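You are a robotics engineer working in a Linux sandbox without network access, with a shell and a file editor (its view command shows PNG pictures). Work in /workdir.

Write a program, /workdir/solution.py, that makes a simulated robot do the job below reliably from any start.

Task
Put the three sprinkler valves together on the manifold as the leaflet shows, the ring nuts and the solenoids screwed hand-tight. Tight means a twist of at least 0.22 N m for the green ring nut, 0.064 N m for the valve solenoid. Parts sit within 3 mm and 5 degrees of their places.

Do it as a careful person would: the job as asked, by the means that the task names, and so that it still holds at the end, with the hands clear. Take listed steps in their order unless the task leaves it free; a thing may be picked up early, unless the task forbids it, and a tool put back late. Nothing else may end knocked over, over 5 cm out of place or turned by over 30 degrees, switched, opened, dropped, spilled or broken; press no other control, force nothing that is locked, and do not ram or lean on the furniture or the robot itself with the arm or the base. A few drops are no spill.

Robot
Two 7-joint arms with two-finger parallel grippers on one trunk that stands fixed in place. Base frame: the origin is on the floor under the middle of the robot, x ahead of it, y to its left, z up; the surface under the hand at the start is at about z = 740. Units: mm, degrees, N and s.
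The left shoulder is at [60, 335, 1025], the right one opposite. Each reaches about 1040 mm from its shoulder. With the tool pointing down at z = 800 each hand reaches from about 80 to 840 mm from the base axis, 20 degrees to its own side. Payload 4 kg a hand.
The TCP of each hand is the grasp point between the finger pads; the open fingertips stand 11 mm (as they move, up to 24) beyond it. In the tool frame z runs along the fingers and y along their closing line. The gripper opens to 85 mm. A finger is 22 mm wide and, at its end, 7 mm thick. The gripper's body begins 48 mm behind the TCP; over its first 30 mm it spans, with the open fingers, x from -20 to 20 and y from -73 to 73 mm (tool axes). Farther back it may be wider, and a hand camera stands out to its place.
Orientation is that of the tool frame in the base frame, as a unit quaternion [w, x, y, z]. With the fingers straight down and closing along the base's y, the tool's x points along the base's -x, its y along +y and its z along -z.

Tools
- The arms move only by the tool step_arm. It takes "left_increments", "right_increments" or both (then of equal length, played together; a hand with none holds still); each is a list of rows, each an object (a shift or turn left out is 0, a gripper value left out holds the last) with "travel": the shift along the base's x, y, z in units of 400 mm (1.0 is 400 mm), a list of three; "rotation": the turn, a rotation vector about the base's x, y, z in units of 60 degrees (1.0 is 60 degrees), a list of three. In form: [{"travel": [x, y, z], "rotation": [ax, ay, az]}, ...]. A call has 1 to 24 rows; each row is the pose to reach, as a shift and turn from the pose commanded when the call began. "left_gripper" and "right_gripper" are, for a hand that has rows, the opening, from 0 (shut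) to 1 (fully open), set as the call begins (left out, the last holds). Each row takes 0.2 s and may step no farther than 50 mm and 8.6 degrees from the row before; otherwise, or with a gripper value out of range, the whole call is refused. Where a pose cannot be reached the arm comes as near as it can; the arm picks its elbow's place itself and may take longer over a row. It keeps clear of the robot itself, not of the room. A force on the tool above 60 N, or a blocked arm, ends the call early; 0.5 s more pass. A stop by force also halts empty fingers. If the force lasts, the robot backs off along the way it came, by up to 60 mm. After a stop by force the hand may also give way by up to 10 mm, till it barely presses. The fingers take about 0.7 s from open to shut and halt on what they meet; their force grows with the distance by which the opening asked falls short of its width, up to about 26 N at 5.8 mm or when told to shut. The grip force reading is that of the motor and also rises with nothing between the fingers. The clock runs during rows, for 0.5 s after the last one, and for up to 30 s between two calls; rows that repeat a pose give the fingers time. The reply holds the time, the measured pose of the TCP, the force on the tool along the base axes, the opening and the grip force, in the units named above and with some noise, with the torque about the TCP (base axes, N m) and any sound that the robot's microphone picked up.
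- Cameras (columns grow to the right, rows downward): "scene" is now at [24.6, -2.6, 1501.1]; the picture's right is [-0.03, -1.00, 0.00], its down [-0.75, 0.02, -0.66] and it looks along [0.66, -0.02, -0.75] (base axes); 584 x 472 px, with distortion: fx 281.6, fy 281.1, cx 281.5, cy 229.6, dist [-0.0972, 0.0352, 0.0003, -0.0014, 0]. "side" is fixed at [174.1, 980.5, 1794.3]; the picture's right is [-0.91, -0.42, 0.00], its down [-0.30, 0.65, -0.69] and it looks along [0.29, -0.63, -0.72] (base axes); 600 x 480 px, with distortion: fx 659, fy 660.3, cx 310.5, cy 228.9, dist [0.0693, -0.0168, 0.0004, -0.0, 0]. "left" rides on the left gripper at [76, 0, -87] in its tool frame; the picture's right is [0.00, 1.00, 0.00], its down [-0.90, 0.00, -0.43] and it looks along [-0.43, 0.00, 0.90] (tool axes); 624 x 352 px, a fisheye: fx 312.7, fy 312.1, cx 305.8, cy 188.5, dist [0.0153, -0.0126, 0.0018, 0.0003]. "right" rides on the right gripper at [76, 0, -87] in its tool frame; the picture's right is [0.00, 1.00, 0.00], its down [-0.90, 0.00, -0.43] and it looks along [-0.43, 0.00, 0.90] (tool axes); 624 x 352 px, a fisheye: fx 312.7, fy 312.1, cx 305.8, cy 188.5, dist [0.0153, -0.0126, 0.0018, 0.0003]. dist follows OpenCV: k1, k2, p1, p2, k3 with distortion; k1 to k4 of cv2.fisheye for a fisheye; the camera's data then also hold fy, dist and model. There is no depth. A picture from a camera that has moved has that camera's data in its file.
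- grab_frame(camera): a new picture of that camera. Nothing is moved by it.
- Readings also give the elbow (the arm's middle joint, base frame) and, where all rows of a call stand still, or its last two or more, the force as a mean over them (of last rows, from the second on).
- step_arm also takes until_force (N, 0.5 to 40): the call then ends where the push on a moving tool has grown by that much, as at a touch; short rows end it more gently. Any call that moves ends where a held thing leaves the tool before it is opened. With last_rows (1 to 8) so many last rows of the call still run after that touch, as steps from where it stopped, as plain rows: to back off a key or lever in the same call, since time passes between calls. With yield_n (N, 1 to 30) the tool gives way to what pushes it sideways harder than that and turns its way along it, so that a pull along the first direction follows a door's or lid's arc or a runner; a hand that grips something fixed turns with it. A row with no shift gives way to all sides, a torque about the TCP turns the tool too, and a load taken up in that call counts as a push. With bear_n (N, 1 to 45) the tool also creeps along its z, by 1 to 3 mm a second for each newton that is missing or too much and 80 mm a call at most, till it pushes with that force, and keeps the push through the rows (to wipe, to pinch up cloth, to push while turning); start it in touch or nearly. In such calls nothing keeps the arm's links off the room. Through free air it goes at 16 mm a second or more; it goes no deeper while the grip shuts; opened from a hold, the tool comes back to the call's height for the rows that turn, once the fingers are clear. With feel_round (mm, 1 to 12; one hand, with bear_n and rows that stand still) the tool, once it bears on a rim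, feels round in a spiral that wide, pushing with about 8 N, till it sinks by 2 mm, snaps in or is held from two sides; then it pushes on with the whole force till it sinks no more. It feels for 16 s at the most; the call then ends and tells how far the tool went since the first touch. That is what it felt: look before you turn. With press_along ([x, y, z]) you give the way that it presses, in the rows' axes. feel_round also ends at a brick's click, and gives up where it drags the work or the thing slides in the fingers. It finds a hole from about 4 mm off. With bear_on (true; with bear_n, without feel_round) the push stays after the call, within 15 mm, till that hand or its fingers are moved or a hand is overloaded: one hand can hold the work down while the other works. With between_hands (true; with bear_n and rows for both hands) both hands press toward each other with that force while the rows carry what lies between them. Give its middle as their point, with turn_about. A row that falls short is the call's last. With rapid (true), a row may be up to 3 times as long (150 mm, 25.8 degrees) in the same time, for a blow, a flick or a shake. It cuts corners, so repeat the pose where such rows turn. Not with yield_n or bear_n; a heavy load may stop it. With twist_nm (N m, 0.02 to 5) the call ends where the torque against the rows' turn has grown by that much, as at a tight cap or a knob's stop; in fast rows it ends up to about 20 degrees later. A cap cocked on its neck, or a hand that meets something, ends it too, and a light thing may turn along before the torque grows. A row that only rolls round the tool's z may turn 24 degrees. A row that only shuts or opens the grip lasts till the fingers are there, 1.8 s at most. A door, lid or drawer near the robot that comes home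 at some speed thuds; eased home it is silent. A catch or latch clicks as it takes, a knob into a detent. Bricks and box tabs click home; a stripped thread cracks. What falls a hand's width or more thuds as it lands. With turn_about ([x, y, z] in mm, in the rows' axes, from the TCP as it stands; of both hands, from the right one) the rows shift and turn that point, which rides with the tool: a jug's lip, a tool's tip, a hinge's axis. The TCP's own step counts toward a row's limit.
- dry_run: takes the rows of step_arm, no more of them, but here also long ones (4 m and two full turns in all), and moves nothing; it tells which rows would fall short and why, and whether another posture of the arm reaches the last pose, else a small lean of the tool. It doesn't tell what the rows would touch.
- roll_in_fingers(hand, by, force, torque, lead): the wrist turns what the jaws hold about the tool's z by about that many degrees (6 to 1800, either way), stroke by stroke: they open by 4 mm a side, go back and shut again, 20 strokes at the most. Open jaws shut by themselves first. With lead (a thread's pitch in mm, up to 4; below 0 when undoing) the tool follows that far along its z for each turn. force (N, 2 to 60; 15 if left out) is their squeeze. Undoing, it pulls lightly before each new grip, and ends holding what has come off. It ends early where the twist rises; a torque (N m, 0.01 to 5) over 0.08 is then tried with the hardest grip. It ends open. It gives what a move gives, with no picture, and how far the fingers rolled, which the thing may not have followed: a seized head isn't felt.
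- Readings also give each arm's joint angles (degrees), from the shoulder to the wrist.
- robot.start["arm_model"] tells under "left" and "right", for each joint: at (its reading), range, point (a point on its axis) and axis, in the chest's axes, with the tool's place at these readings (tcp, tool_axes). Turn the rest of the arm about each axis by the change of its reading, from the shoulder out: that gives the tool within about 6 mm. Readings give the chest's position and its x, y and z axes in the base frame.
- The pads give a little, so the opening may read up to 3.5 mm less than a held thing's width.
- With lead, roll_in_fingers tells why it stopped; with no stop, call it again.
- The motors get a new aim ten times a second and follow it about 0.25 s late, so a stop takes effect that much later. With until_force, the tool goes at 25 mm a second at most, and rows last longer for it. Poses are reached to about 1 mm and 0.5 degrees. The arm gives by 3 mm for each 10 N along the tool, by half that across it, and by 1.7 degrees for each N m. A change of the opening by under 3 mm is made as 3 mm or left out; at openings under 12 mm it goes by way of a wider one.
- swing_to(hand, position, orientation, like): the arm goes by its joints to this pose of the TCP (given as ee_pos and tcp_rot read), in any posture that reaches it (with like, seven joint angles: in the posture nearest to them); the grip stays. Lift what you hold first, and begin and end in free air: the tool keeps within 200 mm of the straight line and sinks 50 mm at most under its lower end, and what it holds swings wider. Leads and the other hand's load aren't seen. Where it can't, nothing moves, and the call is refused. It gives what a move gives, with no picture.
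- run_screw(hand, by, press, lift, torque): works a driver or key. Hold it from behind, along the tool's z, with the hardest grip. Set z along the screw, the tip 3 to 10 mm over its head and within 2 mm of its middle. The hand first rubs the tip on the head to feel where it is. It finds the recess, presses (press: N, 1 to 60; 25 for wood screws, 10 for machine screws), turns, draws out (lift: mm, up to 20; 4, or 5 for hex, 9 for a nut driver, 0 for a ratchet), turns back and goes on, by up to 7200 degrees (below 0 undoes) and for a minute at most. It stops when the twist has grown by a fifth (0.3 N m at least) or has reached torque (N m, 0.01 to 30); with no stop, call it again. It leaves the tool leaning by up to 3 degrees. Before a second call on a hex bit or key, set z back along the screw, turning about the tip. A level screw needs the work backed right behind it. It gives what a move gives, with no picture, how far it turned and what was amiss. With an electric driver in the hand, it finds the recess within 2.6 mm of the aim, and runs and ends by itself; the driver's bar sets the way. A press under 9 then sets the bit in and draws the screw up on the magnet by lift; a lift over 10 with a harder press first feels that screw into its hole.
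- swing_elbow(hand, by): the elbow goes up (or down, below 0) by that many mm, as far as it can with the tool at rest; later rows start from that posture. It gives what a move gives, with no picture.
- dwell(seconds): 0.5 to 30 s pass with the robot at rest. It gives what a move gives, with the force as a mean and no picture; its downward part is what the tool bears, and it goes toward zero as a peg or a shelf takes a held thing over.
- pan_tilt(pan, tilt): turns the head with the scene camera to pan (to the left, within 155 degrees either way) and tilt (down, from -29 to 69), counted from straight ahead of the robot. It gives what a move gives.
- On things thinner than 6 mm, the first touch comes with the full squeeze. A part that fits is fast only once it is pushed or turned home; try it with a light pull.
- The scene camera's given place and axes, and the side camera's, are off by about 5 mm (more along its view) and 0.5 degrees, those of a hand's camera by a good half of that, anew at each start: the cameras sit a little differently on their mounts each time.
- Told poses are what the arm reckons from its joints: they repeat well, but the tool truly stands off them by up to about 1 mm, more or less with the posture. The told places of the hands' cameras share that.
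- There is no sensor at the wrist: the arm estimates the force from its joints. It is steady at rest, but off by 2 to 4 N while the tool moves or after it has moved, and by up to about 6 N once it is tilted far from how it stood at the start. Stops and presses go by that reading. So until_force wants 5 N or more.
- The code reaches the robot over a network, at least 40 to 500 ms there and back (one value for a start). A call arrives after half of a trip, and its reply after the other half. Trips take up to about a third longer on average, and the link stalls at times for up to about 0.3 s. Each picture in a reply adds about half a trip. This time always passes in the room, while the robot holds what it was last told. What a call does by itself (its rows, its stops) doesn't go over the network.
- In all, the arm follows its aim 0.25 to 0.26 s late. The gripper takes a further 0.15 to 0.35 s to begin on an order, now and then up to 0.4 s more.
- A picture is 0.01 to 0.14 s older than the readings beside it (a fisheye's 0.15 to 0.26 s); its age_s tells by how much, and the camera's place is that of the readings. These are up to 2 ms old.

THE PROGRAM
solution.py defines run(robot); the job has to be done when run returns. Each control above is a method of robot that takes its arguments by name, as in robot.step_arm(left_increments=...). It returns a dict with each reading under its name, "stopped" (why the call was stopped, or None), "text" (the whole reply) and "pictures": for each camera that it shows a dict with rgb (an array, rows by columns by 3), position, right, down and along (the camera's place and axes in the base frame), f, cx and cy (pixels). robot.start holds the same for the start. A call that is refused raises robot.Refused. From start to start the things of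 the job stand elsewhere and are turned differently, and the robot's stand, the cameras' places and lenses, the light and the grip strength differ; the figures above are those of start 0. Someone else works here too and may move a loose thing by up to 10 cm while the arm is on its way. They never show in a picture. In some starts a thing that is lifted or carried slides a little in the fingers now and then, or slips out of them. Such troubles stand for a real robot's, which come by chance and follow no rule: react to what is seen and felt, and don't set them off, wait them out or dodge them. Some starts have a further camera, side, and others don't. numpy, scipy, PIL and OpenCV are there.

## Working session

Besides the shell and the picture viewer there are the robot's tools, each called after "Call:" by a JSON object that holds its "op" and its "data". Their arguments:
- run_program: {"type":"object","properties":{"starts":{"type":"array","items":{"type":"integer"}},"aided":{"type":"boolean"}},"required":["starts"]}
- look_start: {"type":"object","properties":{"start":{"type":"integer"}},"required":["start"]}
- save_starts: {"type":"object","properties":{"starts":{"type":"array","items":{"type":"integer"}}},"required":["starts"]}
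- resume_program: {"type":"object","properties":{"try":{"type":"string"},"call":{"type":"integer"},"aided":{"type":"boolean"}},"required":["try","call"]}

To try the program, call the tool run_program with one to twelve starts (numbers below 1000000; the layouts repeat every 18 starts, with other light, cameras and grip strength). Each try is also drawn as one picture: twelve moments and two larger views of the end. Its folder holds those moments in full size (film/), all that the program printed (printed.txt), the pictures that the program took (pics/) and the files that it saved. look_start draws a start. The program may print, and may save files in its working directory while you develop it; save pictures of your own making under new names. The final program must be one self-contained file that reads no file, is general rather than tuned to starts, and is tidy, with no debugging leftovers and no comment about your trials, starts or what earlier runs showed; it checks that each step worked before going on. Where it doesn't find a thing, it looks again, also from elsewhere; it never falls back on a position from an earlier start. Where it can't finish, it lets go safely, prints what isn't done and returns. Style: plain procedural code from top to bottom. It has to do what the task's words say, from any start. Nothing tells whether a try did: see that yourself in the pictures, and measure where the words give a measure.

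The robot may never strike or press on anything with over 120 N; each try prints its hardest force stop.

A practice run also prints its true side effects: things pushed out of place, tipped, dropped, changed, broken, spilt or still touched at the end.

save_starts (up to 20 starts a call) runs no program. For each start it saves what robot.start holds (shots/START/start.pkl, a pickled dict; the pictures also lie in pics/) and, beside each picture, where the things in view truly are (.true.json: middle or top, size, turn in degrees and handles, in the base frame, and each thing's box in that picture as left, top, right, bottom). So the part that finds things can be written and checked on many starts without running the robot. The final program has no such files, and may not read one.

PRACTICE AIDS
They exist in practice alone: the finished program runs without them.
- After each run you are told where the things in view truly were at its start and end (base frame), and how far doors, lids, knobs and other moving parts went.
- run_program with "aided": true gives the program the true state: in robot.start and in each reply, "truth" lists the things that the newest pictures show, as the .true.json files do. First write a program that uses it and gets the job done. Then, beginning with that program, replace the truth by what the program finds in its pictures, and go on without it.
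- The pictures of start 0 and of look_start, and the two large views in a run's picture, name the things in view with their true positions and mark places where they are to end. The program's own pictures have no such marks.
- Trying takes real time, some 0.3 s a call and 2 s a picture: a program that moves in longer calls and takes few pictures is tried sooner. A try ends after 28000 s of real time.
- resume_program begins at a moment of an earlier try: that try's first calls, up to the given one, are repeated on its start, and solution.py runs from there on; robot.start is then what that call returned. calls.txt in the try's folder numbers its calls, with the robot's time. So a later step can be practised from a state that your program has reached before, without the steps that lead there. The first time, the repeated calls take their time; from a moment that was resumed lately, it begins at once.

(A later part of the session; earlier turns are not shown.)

```bash
cd /workdir; ls; wc -l src/*.py; cat src/d_arm.py
```

```text
__pycache__
dev
pics
runs
shots
solution.py
src
start0
   78 src/a_head.py
  320 src/b_vision.py
  146 src/c_edges.py
  389 src/d_arm.py
  221 src/e_look.py
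  249 src/f_job.py
  145 src/g_build.py
   37 src/y_dbg.py
   42 src/z_run.py
 1627 total


# ---------------------------------------------------------------- the hands and the room they need

def command(name, **arguments):
    world["reply"] = getattr(world["robot"], name)(**arguments)
    return world["reply"]


def reading(hand, name):
    return np.array(world["reply"][f"{hand}_{name}"], float)


def opening(hand):
    return float(world["reply"][f"{hand}_grip_width"])


def other(hand):
    return "right" if hand == "left" else "left"


def tool(hand):
    """The measured place and frame of a hand."""
    return reading(hand, "ee_pos"), Rotation.from_quat(np.roll(reading(hand, "tcp_rot"), -1)).as_matrix()


def tool_frame(yaw, tilt):
    sin, cos = np.sin(np.radians(tilt)), np.cos(np.radians(tilt))
    return np.column_stack([-cos * heading(yaw) - sin * UP, heading(yaw + 90), sin * heading(yaw) - cos * UP])


def pose_of(hand):
    position, frame = tool(hand)
    yaw = bearing(frame[:, 1]) - 90
    return np.array([*position, yaw, np.degrees(np.arctan2(frame[:, 2] @ heading(yaw), -frame[2, 2]))])


def shifted(pose, shift):
    return pose + [*shift, 0, 0]


def facing(hand, place, roll):
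    """The yaw at which the wrist has this roll over a place; its roll runs from 5 to 355."""
    return bearing(at_height(place, 0) - SHOULDER[hand]) + roll


def finger_tip(width):
    return np.interp(width, (0, 29, 45, 59, 74, 85), (24.3, 23.7, 22.0, 19.1, 15.0, 10.9))


@lru_cache(maxsize=None)
def hand_blocks(width):
    """The hand as blocks of points in the tool frame; the first six are the fingers."""
    tip, half = finger_tip(width), width / 2
    boxes = [((-11, half, tip - 38), (11, half + 7.5, tip), 4),
             ((-14, half + 2, tip - 50), (14, half + 20, tip - 28), 7),
             ((-20, half + 4, -80), (20, 47 + 0.31 * width, tip - 45), 10),
             ((-42, 0, -140), (42, 45, -75), 15), ((60, 0, -120), (102, 17, -78), 12),
             ((-60, 0, -175), (80, 48, -135), 16), ((-50, 0, -340), (50, 50, -175), 25)]
    blocks = []
    for low, high, step in boxes:
        ticks = [np.linspace(a, b, int(np.ceil((b - a) / step)) + 1) for a, b in zip(low, high)]
        points = np.stack(np.meshgrid(*ticks), -1).reshape(-1, 3)
        blocks += [points, points * [1, -1, 1]]
    return blocks


def hand_points(width, held=None):
    """Points all over a hand and what it holds, in the tool frame."""
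    load = [hull_points(held["kind"], held["at"], held["axis"])] if held else []
    return np.vstack(hand_blocks(int(round(width))) + load)


def arm_joints(hand, pose):
    """Where the shoulder, the elbow, the wrist and the TCP of an arm are, with its elbow up."""
    line = pose[:3] - WRIST * tool_frame(*pose[3:])[:, 2] - SHOULDER[hand]
    reach, side = np.linalg.norm(line), unit(np.cross(UP, line))
    along = (UPPER_ARM ** 2 - FOREARM ** 2 + reach ** 2) / (2 * reach)
    elbow = unit(line) * along + np.cross(unit(line), side) * np.sqrt(max(UPPER_ARM ** 2 - along ** 2, 0))
    return np.array([SHOULDER[hand], SHOULDER[hand] + elbow, SHOULDER[hand] + line, pose[:3]])


def posture(hand, pose):
    """An arm with its elbow up: its reach, the twist, bend and roll of its wrist, and the elbow's height."""
    frame, (shoulder, elbow, wrist, _) = tool_frame(*pose[3:]), arm_joints(hand, pose)
    forearm, side = unit(wrist - elbow), unit(np.cross(UP, wrist - shoulder))
    hinge = unit(np.cross(forearm, frame[:, 2]))
    roll = np.degrees(np.arctan2(np.cross(frame[:, 1], hinge) @ frame[:, 2], hinge @ frame[:, 1])) % 360
    return np.linalg.norm(wrist - shoulder), angle_between(side, hinge), angle_between(forearm, frame[:, 2]), roll, elbow[2]


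def resting_pose(hand):
    return np.array([*PARK[hand], facing(hand, PARK[hand], 180), 0])


@lru_cache(maxsize=None)
def rest_of_robot(hand):
    """Points along the trunk, and along the other arm at its rest."""
    joints = np.vstack([at_height(SHOULDER[other(hand)], TABLE), arm_joints(other(hand), resting_pose(other(hand)))])
    return np.vstack([np.linspace(joints[:-1], joints[1:], 12).reshape(-1, 3), np.linspace(TABLE * UP, 1550 * UP, 20)])


def elbow_room(hand, pose):
    """How much nearer an arm in this pose could come to the rest of the robot."""
    joints = arm_joints(hand, pose)
    links = np.linspace(joints[:-1], joints[1:], 9).reshape(-1, 1, 3)
    return np.sqrt(np.sum((links - rest_of_robot(hand)) ** 2, axis=-1).min()) - 130


def pulled_in(hand, pose):
    """The pose, moved toward or away from the shoulder till the arm spans it."""
    line = pose[:3] - WRIST * tool_frame(*pose[3:])[:, 2] - SHOULDER[hand]
    limits = [np.sqrt(max(reach ** 2 - line[2] ** 2, 150 ** 2)) for reach in (REACH[0] + 1, REACH[1] - 1)]
    out = np.hypot(line[0], line[1])
    return shifted(pose, (np.clip(out, *limits) - out) * unit(at_height(line, 0)))


def can_reach(hand, pose):
    """Whether an arm reaches a pose, leaning into it from upright, with some room left in its joints."""
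    if not (REACH[0] + 4 < posture(hand, pose)[0] < REACH[1] - 4 and elbow_room(hand, shifted(pose, 30 * UP)) > 0):
        return False
    for tilt in np.linspace(pose[4], 0, 1 + int(abs(pose[4]) / 15)):
        _, twist, bend, roll, _ = posture(hand, pulled_in(hand, np.array([*pose[:4], tilt])))
        if not (twist < 120 and 12 + twist / 8 < bend < 97 and 30 < roll < 330):
            return False
    return True


# ---------------------------------------------------------------- a map of heights

def cell_of(points):
    cells = np.round((np.asarray(points)[..., :2] - MAP_CORNER) / MAP_CELL).astype(int)
    return tuple(np.moveaxis(np.clip(cells, 0, np.array(MAP_SIZE) - 1), -1, 0))


@lru_cache(maxsize=None)
def map_places():
    x, y = np.meshgrid(*[np.arange(size) * MAP_CELL for size in MAP_SIZE], indexing="ij")
    return np.dstack([x + MAP_CORNER[0], y + MAP_CORNER[1], np.full(MAP_SIZE, TABLE)])


def footprint(points):
    """The map's cells under a convex thing."""
    mask = np.zeros(MAP_SIZE, np.uint8)
    cv2.fillConvexPoly(mask, cv2.convexHull(np.column_stack(cell_of(points)[::-1]).astype(np.int32)), 1)
    return mask > 0


def grown(layer, margin):
    size = 2 * int(round(margin / MAP_CELL)) + 1
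    return cv2.dilate(layer.astype(np.float32), cv2.getStructuringElement(cv2.MORPH_ELLIPSE, (size, size)))


def shrunk(layer, margin):
    return -grown(-layer.astype(np.float32), margin)


def on_fixture(name, x, y, z):
    """A point given in the frame of the manifold or the holder."""
    return at_height(world[name]["at"] + turned(world[name]["yaw"]) @ [x, y, 0], z)


def valve_place(valve, z):
    return on_fixture("manifold", (valve - 1) * VALVE_PITCH, 0, z)


def block(name, low, high, top):
    return np.array([on_fixture(name, x, y, z) for x in np.linspace(low[0], high[0], 5) for y in (low[1], high[1])
                     for z in (TABLE, top)])


def fixtures():
    """The manifold, with what is built on it, and the holder: as convex sets of points."""
    half = np.array(HOLDER_SIZE) / 2
    solids = [block("manifold", *BOARD), block("manifold", *PIPE), block("holder", -half, half, HOLDER_TOP)]
    for valve, count in enumerate(world["built"]):
        x = (valve - 1) * VALVE_PITCH
        solids.append(block("manifold", (x - 16, -55), (x + 16, 50), TABLE + 48))
        solids.append(np.array([valve_place(valve, TABLE + z) + 26 * heading(angle) for angle in range(0, 360, 20) for z in (0, 66)]))
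        solids += [hull_points(kind, valve_place(valve, SEAT[kind] + length(kind) / 2), UP) for kind in STACK[:count]]
    return solids


def room_heights():
    """The heights of what is neither a part nor a fixture: the walls, the leaflet and odds and ends."""
    seen = grown(shrunk(world["bare"], 4), 4).astype(np.uint8)
    _, label, stats, _ = cv2.connectedComponentsWithStats(seen, connectivity=4)
    seen = label == 1 + stats[1:, cv2.CC_STAT_AREA].argmax()
    rows, columns = (np.nonzero(count > 0.2 * count.max())[0] for count in (seen.sum(1), seen.sum(0)))
    top = np.zeros(MAP_SIZE, bool)
    top[rows[0]:rows[-1] + 1, columns[0]:columns[-1] + 1] = True
    unknown = grown(shrunk(top & ~seen, 8), 8).astype(np.uint8)
    heights = np.where(unknown, TABLE + 55, TABLE).astype(np.float32)
    count, label, stats, _ = cv2.connectedComponentsWithStats(unknown)
    for patch in (label == i for i in range(1, count) if stats[i, cv2.CC_STAT_AREA] * MAP_CELL ** 2 > 25000):
        front = shrunk(np.where(patch.any(0), patch.argmax(0), MAP_SIZE[0])[None], 40)
        behind = (np.arange(MAP_SIZE[0])[:, None] - front) * MAP_CELL
        heights[patch], top[patch] = TABLE + np.minimum(275, 15 + 2.2 * behind[patch]), False
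    heights[rows[-1] + int(16 / MAP_CELL):] = heights[:, :max(columns[0] - int(60 / MAP_CELL), 0)] = 2000
    return heights, top


def solid_heights(solids, heights):
    """A map of heights, raised to the tops of these convex things."""
    heights = heights.copy()
    for points in solids:
        np.maximum(heights, points[:, 2].max(), out=heights, where=footprint(points))
    return heights


def height_map(hand, without=None, berth=150):
    """The top of everything that a hand must keep clear of, the other hand at its rest included."""
    if "room" not in world:
        return np.full(MAP_SIZE, TABLE + 275, np.float32)
    loose = [hull_points(part["kind"], part["at"], part["axis"]) for part in world["parts"] if part is not without]
    column = np.array([PARK[other(hand)] + berth * heading(angle) + 500 * UP for angle in range(0, 360, 30)])
    return solid_heights(fixtures() + loose + [column], world["room"])


def headroom(heights, points, pose):
    """How far a hand at this pose could still sink."""
    placed = pose[:3] + points @ tool_frame(*pose[3:]).T
    return np.min(placed[:, 2] - heights[cell_of(placed)])


# ---------------------------------------------------------------- moving

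def between(start, end, step):
    """Poses along a straight line, the start left out."""
    change = end - start
    count = int(max(1, np.ceil(np.linalg.norm(change[:3]) / step), np.ceil(np.linalg.norm(change[3:]) / 7.5)))
    return [start + change * k / count for k in range(1, count + 1)]


def rows_for(hand, poses):
    """The rows that lead a hand through these poses; their turns go on past half a turn."""
    (position, frame), rows, turn = tool(hand), [], np.zeros(3)
    for pose in poses:
        short = Rotation.from_matrix(tool_frame(*pose[3:]) @ frame.T).as_rotvec(degrees=True)
        long = short - 360 * unit(short)
        turn = short if np.linalg.norm(short - turn) <= np.linalg.norm(long - turn) else long
        rows.append({"travel": ((pose[:3] - position) / 400).tolist(), "rotation": (turn / 60).tolist()})
    return rows


def still_rows(count):
    return [{"travel": [0, 0, 0], "rotation": [0, 0, 0]}] * count


def step(hand, rows, **options):
    """One call of step_arm; notes when a held part has gone."""
    reply = command("step_arm", **{f"{hand}_increments": rows}, **options)
    held = world["held"]
    log("step", hand, len(rows), options, pose_of(hand), "w", opening(hand), "F", reading(hand, "wrist_force"), reply["stopped"] or "", notes())  #dbg
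    if held and held["hand"] == hand and opening(hand) < held["width"] - 4:
        world["held"], world["lost"] = None, {**held, "place": tool(hand)[0]}
        raise RuntimeError(f"the {held['kind']} slipped out of the fingers")
    return reply


def set_grip(hand, width):
    step(hand, still_rows(4), **{f"{hand}_gripper": min(width / 85, 1.0)})


def slide(hand, goal, pace=12.0):
    """Goes straight to a pose nearby and settles there."""
    start = pose_of(hand)
    path = between(start, np.array([*goal[:3], start[3] + wrapped(goal[3] - start[3]), goal[4]]), pace)
    for first in range(0, len(path), 22):
        poses = path[first:first + 22]
        step(hand, rows_for(hand, poses + 2 * poses[-1:]))


def feel(hand, goal, beyond=0.0):
    """Sinks gently to a pose, or that far beyond it, till it touches something; gives how far above the pose it ended."""
    for _ in range(2):
        start, end = shifted(goal, (tool(hand)[0][2] - goal[2]) * UP), shifted(goal, -beyond * UP)
        path = [start] + between(start, end, max(2.0, (start[2] - end[2]) / 20))
        stopped = step(hand, rows_for(hand, path + 2 * path[-1:]), until_force=7)["stopped"]
        if not stopped or tool(hand)[0][2] - goal[2] < 6:
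            break
    return tool(hand)[0][2] - goal[2]


def lift(hand, height):
    slide(hand, pulled_in(hand, shifted(pose_of(hand), height * UP)), 8)


def raise_elbow(hand):
    if reading(hand, "elbow")[2] < posture(hand, pose_of(hand))[4] - (45 if hand == "left" else 20):
        log("elbow", hand, reading(hand, "elbow"), posture(hand, pose_of(hand))[4])  #dbg
        command("swing_elbow", hand=hand, by=300)


def sweep(hand, corners, level):
    """Poses on one level, in arcs about the shoulder from corner to corner."""
    ends, arc = [np.array([apart(pose, SHOULDER[hand]), facing(hand, pose, 0), *pose[3:]]) for pose in corners], []
    for start, end in zip(ends, ends[1:]):
        change = end - start
        span = np.hypot(change[0], np.radians(change[1]) * max(start[0], end[0]))
        count = int(max(np.ceil(span / 25), np.ceil(np.linalg.norm(change[2:]) / 7.5)))
        arc += [start + change * k / count for k in range(count)]
    return [pulled_in(hand, np.array([*at_height(SHOULDER[hand] + out * heading(way), level), yaw, tilt]))
            for out, way, yaw, tilt in arc + ends[-1:]]


def straightened(pose, pivot=0.0):
    """The pose with its lean taken out, turned about a point that far behind the TCP."""
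    return np.array([*at_height(pose[:3] - pivot * tool_frame(*pose[3:])[:, 2], pose[2]), pose[3], 0])


def joints_allow(hand, path):
    """Whether the wrist can follow a path that begins where the hand is."""
    reach, twist, bend, roll, _ = np.array([posture(hand, pose) for pose in path]).T
    actual = 180 + reading(hand, "joint angles")[6] * (-1 if hand == "left" else 1)
    roll = np.degrees(np.unwrap(np.radians(roll)))
    roll += 360 * np.round((actual - roll[0]) / 360)
    return (np.all((roll > min(15, roll[0] - 5)) & (roll < max(345, roll[0] + 5))) and np.all(twist < max(150, twist[0] + 5))
            and np.all((bend > min(8, bend[0] - 2)) & (bend < max(113, bend[0] + 2))))


def routes(hand, goal, width):
    """The ways to a pose that are clear of everything: up, across on one level, and down; the shortest first."""
    start, held = pose_of(hand), world["held"]
    heights = grown(height_map(hand, berth=90), 16)
    points = hand_points(max(width, opening(hand)), held if held and held["hand"] == hand else None)
    turn = wrapped(goal[3] - start[3])
    ends = [np.array([*goal[:3], start[3] + turn + whole, goal[4]]) for whole in (0, -360 * np.sign(turn))]
    ways = [[start, end] for end in ends] + [[start, straightened(start, pivot), straightened(end, pivot), end]
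                                             for pivot in (0, WRIST / 2, WRIST) for end in ends]
    (low, high), least = sorted((start[2], goal[2])), min(0, elbow_room(hand, start) - 45)
    for level in [*np.arange(high, 1130, 15), *np.arange(high - 40, low - 40, -40).clip(low)]:
        for corners in ways:
            across = sweep(hand, corners, level)
            if (all(headroom(heights, points, pose) > 12 and elbow_room(hand, pose) > least for pose in across[::-1])
                    and joints_allow(hand, [start] + across + corners[-1:])):
                path = between(start, across[0], 25) + across[:1]
                for pose in across[1:]:
                    path += between(path[-1], pose, 40)
                yield path + across[-1:] + between(across[-1], corners[-1], 25)


def can_follow(hand, poses):
    """Asks the robot whether an arm can go along these poses."""
    some = poses[::-1][::len(poses) // 24 + 1][::-1]
    text = world["robot"].dry_run(**{f"{hand}_increments": rows_for(hand, some)})["text"]
    if "fall short" in text: log("DRY", text[text.index("(row"):][:150], len(some), reading(hand, "joint angles"), poses[-1], posture(hand, poses[-1]))  #dbg
    return "fall short" not in text


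def plan_route(hand, goal, width):
    """The best route to a pose that the arm can follow, or None."""
    return next((path for path in islice(routes(hand, goal, width), 0, 24, 3) if can_follow(hand, path)), None)


def travel(hand, goal, width=None):
    """Takes a hand to a pose, clear of everything; it opens to 'width' as it sets off."""
    raise_elbow(hand)
    path = plan_route(hand, goal, width or 0)
    if path is None:
        raise RuntimeError(f"no clear way for the {hand} hand")
    options = {f"{hand}_gripper": min(width / 85, 1.0)} if width else {}
    while path:
        poses, path = path[:22], path[22:]
        if not can_follow(hand, poses):
            raise RuntimeError(f"the {hand} arm cannot follow its way")
        reply = step(hand, rows_for(hand, poses + ([] if path else 2 * poses[-1:])), **options)
        if np.linalg.norm(tool(hand)[0] - poses[-1][:3]) > 8:
            raise RuntimeError(f"the {hand} hand did not arrive: {reply['stopped']}")
        raise_elbow(hand)


def parked(hand):
    return apart(tool(hand)[0], PARK[hand]) < 10


def park(hand):
    if not parked(hand):
        travel(hand, resting_pose(hand), 85)


def untangle(hand):
    """Swings an arm back to how it began, if its wrist has flipped over or it has no way to its rest."""
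    if reading(hand, "joint angles")[5] < 0 or not (parked(hand) or plan_route(hand, resting_pose(hand), 0)):
        lift(hand, max(0, TABLE + 280 - tool(hand)[0][2]))
        log("UNTANGLE", hand, pose_of(hand), reading(hand, "joint angles"))  #dbg
        if tool(hand)[0][2] > TABLE + 220:
            position, orientation, joints = (list(world["robot"].start[f"{hand}_{name}"]) for name in ("ee_pos", "tcp_rot", "joint angles"))
            command("swing_to", hand=hand, position=position, orientation=orientation, like=joints)
```

```bash
cd /workdir; cat src/a_head.py src/z_run.py; grep -c TROUBLE runs/029_*/log.txt
```

```text
"""Builds up the three sprinkler valves on their manifold, in the leaflet's order.

Lengths are in mm, angles in degrees, places in the robot's base frame. A pose of
a hand is [x, y, z, yaw, tilt]: the fingers point down, lean by 'tilt' toward the
heading 'yaw', and close across that heading. A step that fails raises
RuntimeError; the robot then looks again and has another go.
"""
from functools import lru_cache
from itertools import islice

import cv2
import numpy as np
from scipy.optimize import least_squares
from scipy.spatial.transform import Rotation

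UP = np.array([0.0, 0.0, 1.0])
TABLE = 740.0

# How a colour looks beside the red table: (red, green, yellow, brightness).
COLOURS = {
    "table": (1.0, 0.0, 0.0, 0.0),
    "black": (0.1, 0.0, 0.0, -0.45),
    "shade": (0.85, 0.0, 0.0, -0.65),
    "metal": (0.35, 0.0, 0.0, 0.2),
    "grey": (0.0, 0.0, 0.0, 0.4),
    "white": (0.0, 0.0, 0.0, 0.8),
    "green": (0.0, 1.0, 0.1, -0.1),
    "yellow": (0.0, 0.0, 1.0, 0.6),
    "brass": (0.5, 0.0, 0.8, 0.1),
    "wood": (0.2, 0.0, 0.35, 0.6),
}

# A round thing is a stack of rings: (bottom, top, outer radius, inner radius, colour).
SHAPES = {
    "valve": ((0, 1, 14.1, 0, "black"), (0, 10, 19.6, 14, "black"), (0, 21.3, 22, 19.5, "green")),
    "diaphragm": ((0, 8, 11, 0, "white"), (8, 11.5, 18.5, 0, "black"), (11.5, 26, 6, 0, "white")),
    "spring": ((0, 1, 6.4, 0, "shade"), (0, 18, 8.5, 6.3, "metal")),
    "bonnet": ((0, 5.5, 18, 11, "grey"), (5.5, 9.5, 22.5, 11, "grey"), (9.5, 22.5, 16.5, 11, "grey"),
               (19, 22.5, 16.5, 0, "grey"), (22.5, 33, 12.5, 7.9, "grey")),
    "nut": ((0, 18, 29, 23.5, "green"), (13.5, 18, 29, 17.8, "green")),
    "solenoid": ((0, 8, 6.5, 0, "brass"), (8, 19, 14, 0, "black"), (19, 25.3, 13.4, 0, "black"),
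                 (25.3, 36.3, 13.5, 0, "yellow"), (36.3, 42, 13.4, 0, "black"), (42, 47, 6, 0, "black")),
}
STACK = ("diaphragm", "spring", "bonnet", "nut", "solenoid")
# The leans from upright at which a part can lie on the table: first as it is laid out, then after a fall.
RESTS = {"diaphragm": (0, 45, 131), "spring": (0, 90), "bonnet": (0, 114, 180), "nut": (0, 90, 180), "solenoid": (90, 0, 180)}
# The likeness from which a part is believed even with little bare table round it.
UNMISTAKABLE = {"diaphragm": 0.65, "spring": np.inf, "bonnet": 0.65, "nut": 0.65, "solenoid": 0.45}
VALVE_NAMES = ("FRONT", "BACK", "BEDS")

# The height of each thing's foot in a finished valve, and how far above that a threaded one starts.
SEAT = {"valve": TABLE + 44.7, "diaphragm": TABLE + 47, "spring": TABLE + 59, "bonnet": TABLE + 60,
        "nut": TABLE + 56, "solenoid": TABLE + 85}
THREAD = {"nut": {"depth": 7.0, "pitch": 3.0, "twist": 0.35}, "solenoid": {"depth": 4.0, "pitch": 2.0, "twist": 0.16}}

# How a standing part is held: its width, the fingertips' height over its foot, and the opening that leaves it on a valve.
GRIP = {"diaphragm": (12.1, 16.5, 18), "spring": (17.1, 8.5, 26), "bonnet": (32.9, 12.5, 47),
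        "nut": (58.4, 4.5, 74), "solenoid": (27.6, 16.0, 44)}
# Where any other part is held: its width there, and how far that is from its foot.
WAIST = {"diaphragm": (37.0, 9.75), "spring": (17.1, 9.0), "bonnet": (45.0, 7.5), "nut": (58.4, 9.0), "solenoid": (27.6, 27.0)}
# The leans between which a hand can come down to the table, and to a solenoid that stands on it.
TABLE_TILTS, SOLENOID_TILTS = (-62.0, 40.0), (-68.0, 54.0)

# The manifold from its middle valve, with the pipe toward +y; the holder from its middle.
VALVE_PITCH = 95.0
BOARD = ((-150, -66), (150, 94), TABLE + 13)
PIPE = ((-150, 46), (150, 87), TABLE + 52)
HOLDER_SIZE, HOLDER_TOP = (180.0, 50.0), TABLE + 18
HOLES, HOLE_WIDTH = (-60.0, 0.0, 60.0), 17.0

SHOULDER = {"left": np.array([60.0, 335.0, 1025.0]), "right": np.array([60.0, -335.0, 1025.0])}
UPPER_ARM, FOREARM, WRIST = 421.0, 314.0, 309.5
REACH = (258.0, 720.0)
PARK = {"left": (350.0, 570.0, 1040.0), "right": (620.0, -370.0, 1040.0)}
MAP_CORNER, MAP_CELL, MAP_SIZE = np.array([0.0, -700.0]), 2.0, (620, 860)

# The robot, its last readings, and all that it has found out.
world = {}


def persist(task, *arguments):
    """Does one step, looking again and having another go after each mishap; tells whether it got done."""
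    for go in range(14):
        try:
            log("=====", task.__name__, *arguments)  #dbg
            if go:
                recover(*arguments)
            task(*arguments)
            return True
        except (RuntimeError, world["robot"].Refused) as trouble:
            reason = str(trouble)
            log("TROUBLE", trouble)  #dbg
            keep_world(f"world_{world.get('nview')}")  #dbg
            if "within reach" in str(trouble) and world["surveys"] > 3: break  #dbg
    print(f"Giving up: {reason}")
    return False


def withdraw():
    """Takes both hands, empty, away from the work."""
    free_hands()
    for hand in SHOULDER:
        park(hand)


def run(robot):
    world.clear()
    world.update({"robot": robot, "reply": robot.start, "mount": {}, "table colour": {}, "parts": [], "held": None, "lost": None,
                  "built": [0, 0, 0], "tight": [], "bare": np.zeros(MAP_SIZE, bool), "surveys": 0, "failed": [], "upset": set()})
    steps = [(kind, 0) for kind in STACK] + [(kind, valve) for kind in STACK for valve in (1, 2)]
    if persist(survey):
        keep_world("world_0")  #dbg
        while steps and persist(build, *steps[0]):
            steps.pop(0)
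    if not persist(withdraw):
        print("Not done: taking the hands away")
    if steps:
        print("Not done:", ", ".join(f"{VALVE_NAMES[valve]} {kind}" for kind, valve in steps))
    else:
        print("All three valves are built, and their ring nuts and solenoids are tight.")
runs/029_start144/log.txt:4
runs/029_start145/log.txt:0
runs/029_start146/log.txt:2
runs/029_start147/log.txt:1
runs/029_start148/log.txt:7
runs/029_start149/log.txt:2
runs/029_start150/log.txt:15
runs/029_start151/log.txt:0
runs/029_start152/log.txt:1
runs/029_start153/log.txt:15
```

```bash
cd /workdir; cat src/f_job.py src/g_build.py
```

```text
# ---------------------------------------------------------------- planning a grip

def grasp(part, yaw, tilt, offset=0, slack=20):
    """A way to take a part: the hand's pose, the width that it will hold, and the opening that it comes with."""
    kind, frame, lean = part["kind"], tool_frame(yaw, tilt), abs(np.sin(np.radians(tilt)))
    if standing(part):
        width, level = GRIP[kind][0], GRIP[kind][1] + 5 + 7 * lean
    elif abs(frame[:, 1] @ part["axis"]) > 0.7:
        width, level = length(kind), length(kind) / 2
    else:
        width, level = WAIST[kind]
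    point = part["at"] + (level - length(kind) / 2) * part["axis"]
    overlap = 5 if standing(part) else min(7.7 - 3 * lean, (point[2] - part["floor"] - 2 - 11 * lean) / -frame[2, 2])
    position = point + offset * heading(yaw) - (finger_tip(width) - overlap) * frame[:, 2]
    return {"pose": np.array([*position, yaw, tilt]), "width": width, "opening": width + slack}


def margin_maps(heights):
    return [grown(heights, margin) for margin in (2, 6, 10, 16)]


def crowding(maps, points, pose):
    """0 where a hand has ample room, more as it has less, and infinite where it doesn't fit."""
    return (np.inf, 8, 3, 1, 0)[sum(headroom(heights, points, pose) > 0 for heights in maps)]


def awkwardness(hand, pose):
    """A cost for a wrist that is rolled far from its middle or from where it is, and for an arm that is under the other."""
    roll, now = posture(hand, pose)[3], posture(hand, pose_of(hand))[3]
    return (abs(roll - 180) / 150) ** 3 + abs(roll - now) / 300 + 4 * (elbow_room(hand, shifted(pose, 200 * UP)) < 35)


def grasp_options(part, useful):
    """Grips as (cost, yaw, tilt, offset): those that bring a part on, or those that only serve to shift it."""
    lean, foot = angle_between(part["axis"], UP), bearing(-part["axis"])
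    if useful and standing(part):
        return [(0, yaw, 0, 0) for yaw in range(0, 360, 15)]
    if useful and part["kind"] == "solenoid" and lean < 100:
        return ([(cost, foot, tilt, 0) for cost, tilt in ((1.2, 25), (0.5, 33), (0.2, 40))]
                + [(cost, foot + 180, tilt, 0) for cost, tilt in ((1.2, -38), (0, -45), (0.2, -53))])
    if useful:
        turns = [(0, tilt, tilt - TABLE_TILTS[0]) for tilt in (0, 15, 25, 33, 40)]
        turns += [(180, tilt, TABLE_TILTS[1] - tilt) for tilt in (-15, -30, -45, -55)]
        return [(abs(tilt) / 60 + max(0, min(lean, 95) - turn) / 8, yaw + side, tilt, 0) for side, tilt, turn in turns
                if turn > min(lean, 95) - 12 for yaw in (range(0, 360, 30) if lean > 170 else [foot])]
    if not 10 < lean < 170:
        return [(abs(tilt) / 8, yaw, tilt, 0) for tilt in (0, -12, 12, -22, 22, -32) for yaw in range(0, 360, 15)]
    offsets = (0, -9, 7, 14) if part["kind"] == "solenoid" else (0, -6, 6)
    across = [(abs(tilt) / 12 + abs(offset) / 4, foot + side, tilt, offset * np.cos(np.radians(side)))
              for side in (0, 180) for tilt in (0, -15, 15, -30, 28, -42) for offset in offsets]
    endways = [(2 + abs(tilt) / 8, foot + side, tilt, offset) for side in (90, 270) for tilt in (0, -20, 20) for offset in (0, -4, 4)]
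    return across + (endways if abs(lean - 90) < 5 else [])


def grasps(hand, part, maps, useful):
    """The grips on a part that a hand can reach and has room for, each with its cost, the best first."""
    ways = []
    for cost, yaw, tilt, offset in grasp_options(part, useful):
        pose = grasp(part, yaw, tilt, offset)["pose"]
        if can_reach(hand, pose):
            failures = [failed for side, failed in world["failed"] if side == hand and apart(failed, pose) < 40]
            cost += awkwardness(hand, pose) + sum(3 + 6 * (abs(wrapped(failed[3:] - pose[3:])).max() < 20) for failed in failures)
            for extra, slack in ((0, 20), (1, 13), (3, 7)):
                way = grasp(part, yaw, tilt, offset, slack)
                ways.append({**way, "cost": cost + extra + crowding(maps, hand_points(way["opening"]), pose)})
    return sorted((way for way in ways if np.isfinite(way["cost"])), key=lambda way: way["cost"])


def gripped(part, pose):
    """How a part lies in a hand that shuts on it in this pose."""
    frame = tool_frame(*pose[3:])
    axis = part["axis"] @ frame
    return {"kind": part["kind"], "at": (part["at"] - pose[:3]) @ frame * [1, 0, 1], "tilt": pose[4],
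            "axis": unit(axis * ([0, 1, 0] if abs(axis[1]) > 0.7 else [1, 0, 1]))}


def upright_tilt(held):
    return np.degrees(np.arctan2(-held["axis"][0], -held["axis"][2]))


def holding_pose(held, middle, yaw, tilt=None):
    """The pose that has a held part's middle at a place; with no tilt given, the part is upright there."""
    tilt = upright_tilt(held) if tilt is None else tilt
    return np.array([*(middle - tool_frame(yaw, tilt) @ held["at"]), yaw, tilt])


def useful_grasps(hand, part, maps):
    """The grips that bring a standing part to its valve, or any other part upright; the best first."""
    return grasps(hand, part, maps, True) if hand == world["worker"] or not standing(part) else []


def plans(part, hands):
    """The ways for these hands to take a part, each marked with whether it brings the part on, the best first."""
    ways, doubt = [], 20 * max(0.0, 0.45 - part["likeness"]) + 14 * (part["free"] < 0.85)
    for hand in hands:
        maps, extra = margin_maps(height_map(hand, part)), doubt + 20 * (not standing(part)) + (hand != world["worker"])
        for useful, found in ((True, useful_grasps(hand, part, maps)), (False, grasps(hand, part, maps, False))):
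            ways += [{**way, "cost": way["cost"] + extra + 12 * (not useful), "hand": hand, "part": part, "useful": useful}
                     for way in found[:1]]
    return sorted(ways, key=lambda way: way["cost"])


def choose(kind):
    """The easiest way to take a part of this kind, or None."""
    ways = [way for part in world["parts"] if part["kind"] == kind for way in plans(part, SHOULDER)]
    return min(ways, key=lambda way: way["cost"], default=None)


# ---------------------------------------------------------------- taking and setting down

def forget(part):
    world["parts"] = [known for known in world["parts"] if known is not part]


def find_again(view, known):
    """A part, freshly measured in a close picture; None if it has gone from its place."""
    near = [found for found in note_parts(view) if found["kind"] == known["kind"] and apart(found["at"], known["at"]) < 26]
    if not near:
        return None
    part, guesses = near[0], near[:1]
    if part["kind"] in world["upset"]:
        seen = view if part["floor"] == TABLE else on_wood(view, part["floor"])
        guesses = [match_resting(seen, part["kind"], project(view, part["at"]), lean) for lean in rests(part["kind"])]
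    if part["kind"] == "nut":
        rims = [{**guess, "axis": end * guess["axis"]} for guess in guesses for end in (1, -1) if abs(guess["axis"][2]) < 0.1]
        guesses = [guess for guess in guesses if abs(guess["axis"][2]) > 0.1]
        guesses += [rim for rim in rims if "placed" not in known or rim["axis"] @ known["axis"] > -0.5]
    best = max((measure_loose(view, guess) for guess in guesses), key=lambda guess: guess["fit"])
    if best["fit"] <= 0:
        return None
    part = {**best, "free": part["free"]}
    remember(part)
    log("measured", part["kind"], part["at"], "lean", angle_between(part["axis"], UP), bearing(part["axis"]), "like", part["likeness"], truth_near(part["kind"], part["at"]))  #dbg
    return part


def take(way):
    """Looks closely at a part and takes it; gives the way in which it did."""
    hand, kind, failed = way["hand"], way["part"]["kind"], world["failed"]
    world["failed"] = failed + [(hand, way["pose"])]
    travel(hand, overlook(hand, way["part"]["at"], 85, posture(hand, straightened(way["pose"]))[3]), way["opening"])
    part = find_again(look(hand), way["part"])
    if part is None:
        forget(way["part"])
        look_around(hand, way["part"]["at"])
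        raise RuntimeError(f"the {kind} is not where it was seen")
    world["failed"] = failed
    ways = plans(part, [hand])
    if not ways:
        raise RuntimeError(f"no room for the fingers at the {kind}")
    way = ways[0]
    log("GRASP", kind, hand, way["pose"], way["useful"], "cost", way["cost"], "opening", way["opening"])  #dbg
    world["failed"] = failed + [(hand, way["pose"])]
    travel(hand, pulled_in(hand, shifted(way["pose"], 42 * UP)), way["opening"])
    if feel(hand, way["pose"]) > 2.5:
        lift(hand, 30)
        raise RuntimeError(f"the fingers met something on their way to the {kind}")
    set_grip(hand, 0)
    if abs(opening(hand) - way["width"]) > 2.5:
        set_grip(hand, way["opening"])
        lift(hand, 30)
        raise RuntimeError(f"the fingers missed the {kind}")
    forget(part)
    world["failed"] = failed
    held = gripped(part, pose_of(hand))
    world["held"] = {**held, "taken at": held["at"], "hand": hand, "width": opening(hand)}
    lift(hand, 30)
    return way


def let_go(width):
    """Opens the hand that holds a part, and lifts it clear."""
    hand, world["held"] = world["held"]["hand"], None
    set_grip(hand, width)
    lift(hand, 30)


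def come_to_rest(kind, spot, axis):
    """A part as it settles on the table after it was let go at this lean."""
    axis = leaning(min(RESTS[kind], key=lambda lean: abs(lean - angle_between(axis, UP))), bearing(axis))
    return {"kind": kind, "at": at_height(spot, TABLE + resting_height(kind, axis)), "axis": axis, "floor": TABLE,
            "likeness": 1.0, "shown": 1.0, "free": 1.0, "range": 400.0, "placed": True}


def free_spots(hand, kind):
    """Places on the table with room for a part; first those that are near, roomy and well away from the edges."""
    room, inland = (cv2.distanceTransform(mask.astype(np.uint8), cv2.DIST_L2, 5)[::12, ::12] * MAP_CELL
                    for mask in (world["top"] & (height_map(hand) <= TABLE), world["top"]))
    spots, free = map_places()[::12, ::12], room > radius(kind) + 22
    cost = np.linalg.norm(spots - tool(hand)[0], axis=-1) - 5 * np.minimum(room, 90) - 3 * np.minimum(inland, 180)
    return spots[free][np.argsort(cost[free])]


def set_down(righting=False):
    """Sets the held part on a free spot from which it can be brought on: as it lay, or as upright as the hand can turn it."""
    held = world["held"]
    hand, kind, tilt = held["hand"], held["kind"], held["tilt"]
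    if righting:
        world["upset"].add(kind)
        tilt = upright_tilt(held)
        if not (kind == "solenoid" and SOLENOID_TILTS[0] < tilt < SOLENOID_TILTS[1]):
            tilt = np.clip(tilt, *TABLE_TILTS)
    height = TABLE + 0.5 - np.min((hand_points(held["width"], held) - held["at"]) @ tool_frame(0, tilt)[2])
    maps, points = {side: margin_maps(height_map(side)) for side in SHOULDER}, hand_points(held["width"] + 16)
    for spot in free_spots(hand, kind):
        poses = [holding_pose(held, at_height(spot, height), yaw, tilt) for yaw in range(0, 360, 30)]
        poses = [pose for pose in poses if can_reach(hand, pose) and elbow_room(hand, shifted(pose, 100 * UP)) > 30
                 and crowding(maps[hand], points, pose) == 0]
        for pose in sorted(poses, key=lambda pose: awkwardness(hand, pose)):
            part = come_to_rest(kind, spot, tool_frame(*pose[3:]) @ held["axis"])
            if not any(way["cost"] < 2.2 for side in SHOULDER for way in useful_grasps(side, part, maps[side])):
                if standing(part):
                    break
            elif plan_route(hand, pulled_in(hand, shifted(pose, 20 * UP)), 0):
                log("SET DOWN", kind, pose, "lean", angle_between(tool_frame(*pose[3:]) @ held["axis"], UP), posture(hand, pose))  #dbg
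                travel(hand, pulled_in(hand, shifted(pose, 20 * UP)))
                feel(hand, pose, 7)
                world["parts"].append(part)
                let_go(held["width"] + 16)
                return
    raise RuntimeError(f"no free spot for the {kind}")


def make_ready(hand):
    """Gets the other hand out of the way, and this one's camera measured."""
    park(other(hand))
    if hand not in world["mount"]:
        calibrate(hand)


def fetch(kind):
    """Gets a part of this kind upright into the worker's hand."""
    for _ in range(8):
        way = choose(kind)
        if way is None or way["part"]["floor"] > TABLE:
            world["upset"].add(kind)
            survey()
            way = choose(kind)
        if way is None:
            raise RuntimeError(f"no {kind} within reach")
        log("CHOICE", kind, way["part"]["at"], way["hand"], way["pose"], way["useful"], way["cost"])  #dbg
        make_ready(way["hand"])
        way = take(way)
        if way["useful"] and standing(way["part"]):
            return
        set_down(way["useful"])
    raise RuntimeError(f"the {kind} could not be brought to hand")


# ---------------------------------------------------------------- building

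def lower_into(middle, yaw, entry):
    """Lowers the held part upright to a place from 'entry' above it; tells whether it came to rest there."""
    hand, pose = world["held"]["hand"], holding_pose(world["held"], middle, yaw)
    slide(hand, shifted(pose, (entry + 13) * UP))
    slide(hand, shifted(pose, (entry + 4) * UP), 3)
    short = feel(hand, pose, 9)
    log("lowered", middle, "short", short, "lateral", (tool(hand)[0] - pose[:3])[:2])  #dbg
    if -7.5 < short < 2.2:
        return True
    slide(hand, shifted(pose, (entry + 13) * UP), 6)
    return False


def put_on(valve):
    """Sets the held part on its valve, by sight and then by touch."""
    held = world["held"]
    hand, kind = held["hand"], held["kind"]
    height = SEAT[kind] + length(kind) / 2 + (THREAD[kind]["depth"] if kind in THREAD else 0)
    top = max(SEAT[below] + length(below) for below in ("valve",) + STACK[:world["built"][valve]])
    entry = top - height + length(kind) / 2
    for go, nudge in enumerate([np.zeros(3)] * 2 + [1.1 * heading(angle) for angle in (0, 180, 90, 270)]):
        maps, points, ways = margin_maps(height_map(hand)), hand_points(opening(hand), held), []
        for yaw in range(0, 360, 15):
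            pose = holding_pose(held, valve_place(valve, height + entry + 22) + 40 * heading(yaw), yaw)
            if can_reach(hand, pose) and can_reach(hand, holding_pose(held, valve_place(valve, height), yaw)):
                ways.append((crowding(maps, points, pose) + awkwardness(hand, pose), yaw, pose))
        if not ways or not np.isfinite(min(ways)[0]):
            raise RuntimeError("no way to the valve")
        _, yaw, pose = min(ways)
        travel(hand, pose)
        view = look(hand)
        measure_held(view, go % 2)
        middle = measure_on_valve(view, valve, guide(valve), 10)
        if middle is None or apart(middle, valve_place(valve, 0)) > 6:
            locate_manifold(hand)
            continue
        world["manifold"]["at"] = world["manifold"]["at"] + middle - valve_place(valve, middle[2])
        if lower_into(at_height(middle, height) + nudge, yaw, entry):
            return
    raise RuntimeError(f"the {kind} does not go into its place")


def check_seat(hand, valve, kind):
    """Looks, from up to three sides, whether a part sits on a valve, and notes it if so."""
    for roll in (np.clip(posture(hand, pose_of(hand))[3], 90, 290), 130, 240):
        travel(hand, overlook(hand, valve_place(valve, SEAT[kind] + length(kind)), 70, roll))
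        view = look(hand)
        middle = measure_on_valve(view, valve, kind, 4)
        log("presence", kind, presence(view, valve_place(valve, 0) if middle is None else middle, kind))  #dbg
        if middle is not None and apart(middle, valve_place(valve, 0)) < 4 and presence(view, middle, kind) > 0.43:
            world["built"][valve] = STACK.index(kind) + 1
            return True
    return False


def run_down(hand, kind):
    """Turns a threaded part most of the way down its thread, and lets go of it."""
    thread = THREAD[kind]
    world["held"] = None
    reply = command("roll_in_fingers", hand=hand, by=360 * thread["depth"] / thread["pitch"] - 120, force=15,
                    torque=0.15, lead=thread["pitch"])
    log("rolled", pose_of(hand), reading(hand, "joint angles"), reply["stopped"], notes())  #dbg
    lift(hand, 30)


def twist(hand, kind, pace):
    """Turns what the hand grips clockwise, bearing down so that the manifold stays put; tells whether it met a stop."""
    rows = [{"travel": [0, 0, 0], "rotation": [0, 0, -k * pace / 60]} for k in range(1, 25)]
    before = pose_of(hand)[3]  #dbg
    stopped = step(hand, rows, bear_n=12, twist_nm=THREAD[kind]["twist"])["stopped"] or ""
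    log("twist", kind, wrapped(before - pose_of(hand)[3]), "z", pose_of(hand)[2], reading(hand, "ft_torque"), stopped[:60])  #dbg
    return "torque" in stopped


def tighten(hand, kind, valve):
    """Turns a threaded part home, till it has resisted two twists in a row."""
    part = {"kind": kind, "at": valve_place(valve, SEAT[kind] + length(kind) / 2), "axis": UP}
    pose, stops = grasp(part, facing(hand, part["at"], 310), 0)["pose"], 0
    for _ in range(5):
        travel(hand, shifted(pose, 25 * UP), GRIP[kind][2])
        if feel(hand, pose) > 2.5:
            raise RuntimeError(f"the fingers met something on their way round the {kind}")
        set_grip(hand, 0)
        if abs(opening(hand) - GRIP[kind][0]) > 2.5:
            raise RuntimeError(f"the fingers missed the {kind} on its valve")
        step(hand, still_rows(4), bear_n=12)
        while stops < 2 and posture(hand, pose_of(hand))[3] > 70:
            stops = stops + 1 if twist(hand, kind, 0.6 if stops else 1.8) else 0
        step(hand, [{"travel": [0, 0, (0 if stops else 3.5) / 400], "rotation": [0, 0, 0]}] * 2)
        set_grip(hand, GRIP[kind][2])
        lift(hand, 30)
        if stops == 2:
            world["tight"].append((kind, valve))
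            return
    raise RuntimeError(f"the {kind} does not come tight")


def build(kind, valve):
    """One step of the leaflet for one valve; after a mishap it goes on from where that left things."""
    hand = world["worker"] = "left" if apart(valve_place(valve, 0), SHOULDER["left"]) < 695 else "right"
    if hand not in world["mount"]:
        make_ready(hand)
        locate_manifold(hand)
    if world["built"][valve] == STACK.index(kind):
        fetch(kind)
        put_on(valve)
        if kind in THREAD:
            run_down(hand, kind)
        else:
            let_go(GRIP[kind][2])
        if not check_seat(hand, valve, kind):
            raise RuntimeError(f"the {kind} does not sit on its valve")
    if kind in THREAD:
        make_ready(hand)
        if (kind, valve) not in world["tight"]:
            tighten(hand, kind, valve)
        locate_manifold(hand)


def free_hands():
    """Opens and lifts a hand that is still down among the things, and sets down what is held."""
    held = world["held"]
    for hand in SHOULDER:
        if tool(hand)[0][2] < TABLE + 130:
            if opening(hand) > 8 and not (held and held["hand"] == hand):
                set_grip(hand, opening(hand) + 14)
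            lift(hand, 40)
        untangle(hand)
    if held:
        set_down()


def recover(kind=None, valve=None):
    """After a mishap: frees the hands, and looks where a part has gone that fell."""
    world["upset"] |= {kind} - {None}
    free_hands()
    lost, world["lost"] = world["lost"], None
    if lost and kind:
        look_around(lost["hand"], lost["place"])
        if apart(lost["place"], valve_place(valve, 0)) < 60:
            check_seat(lost["hand"], valve, kind)
```

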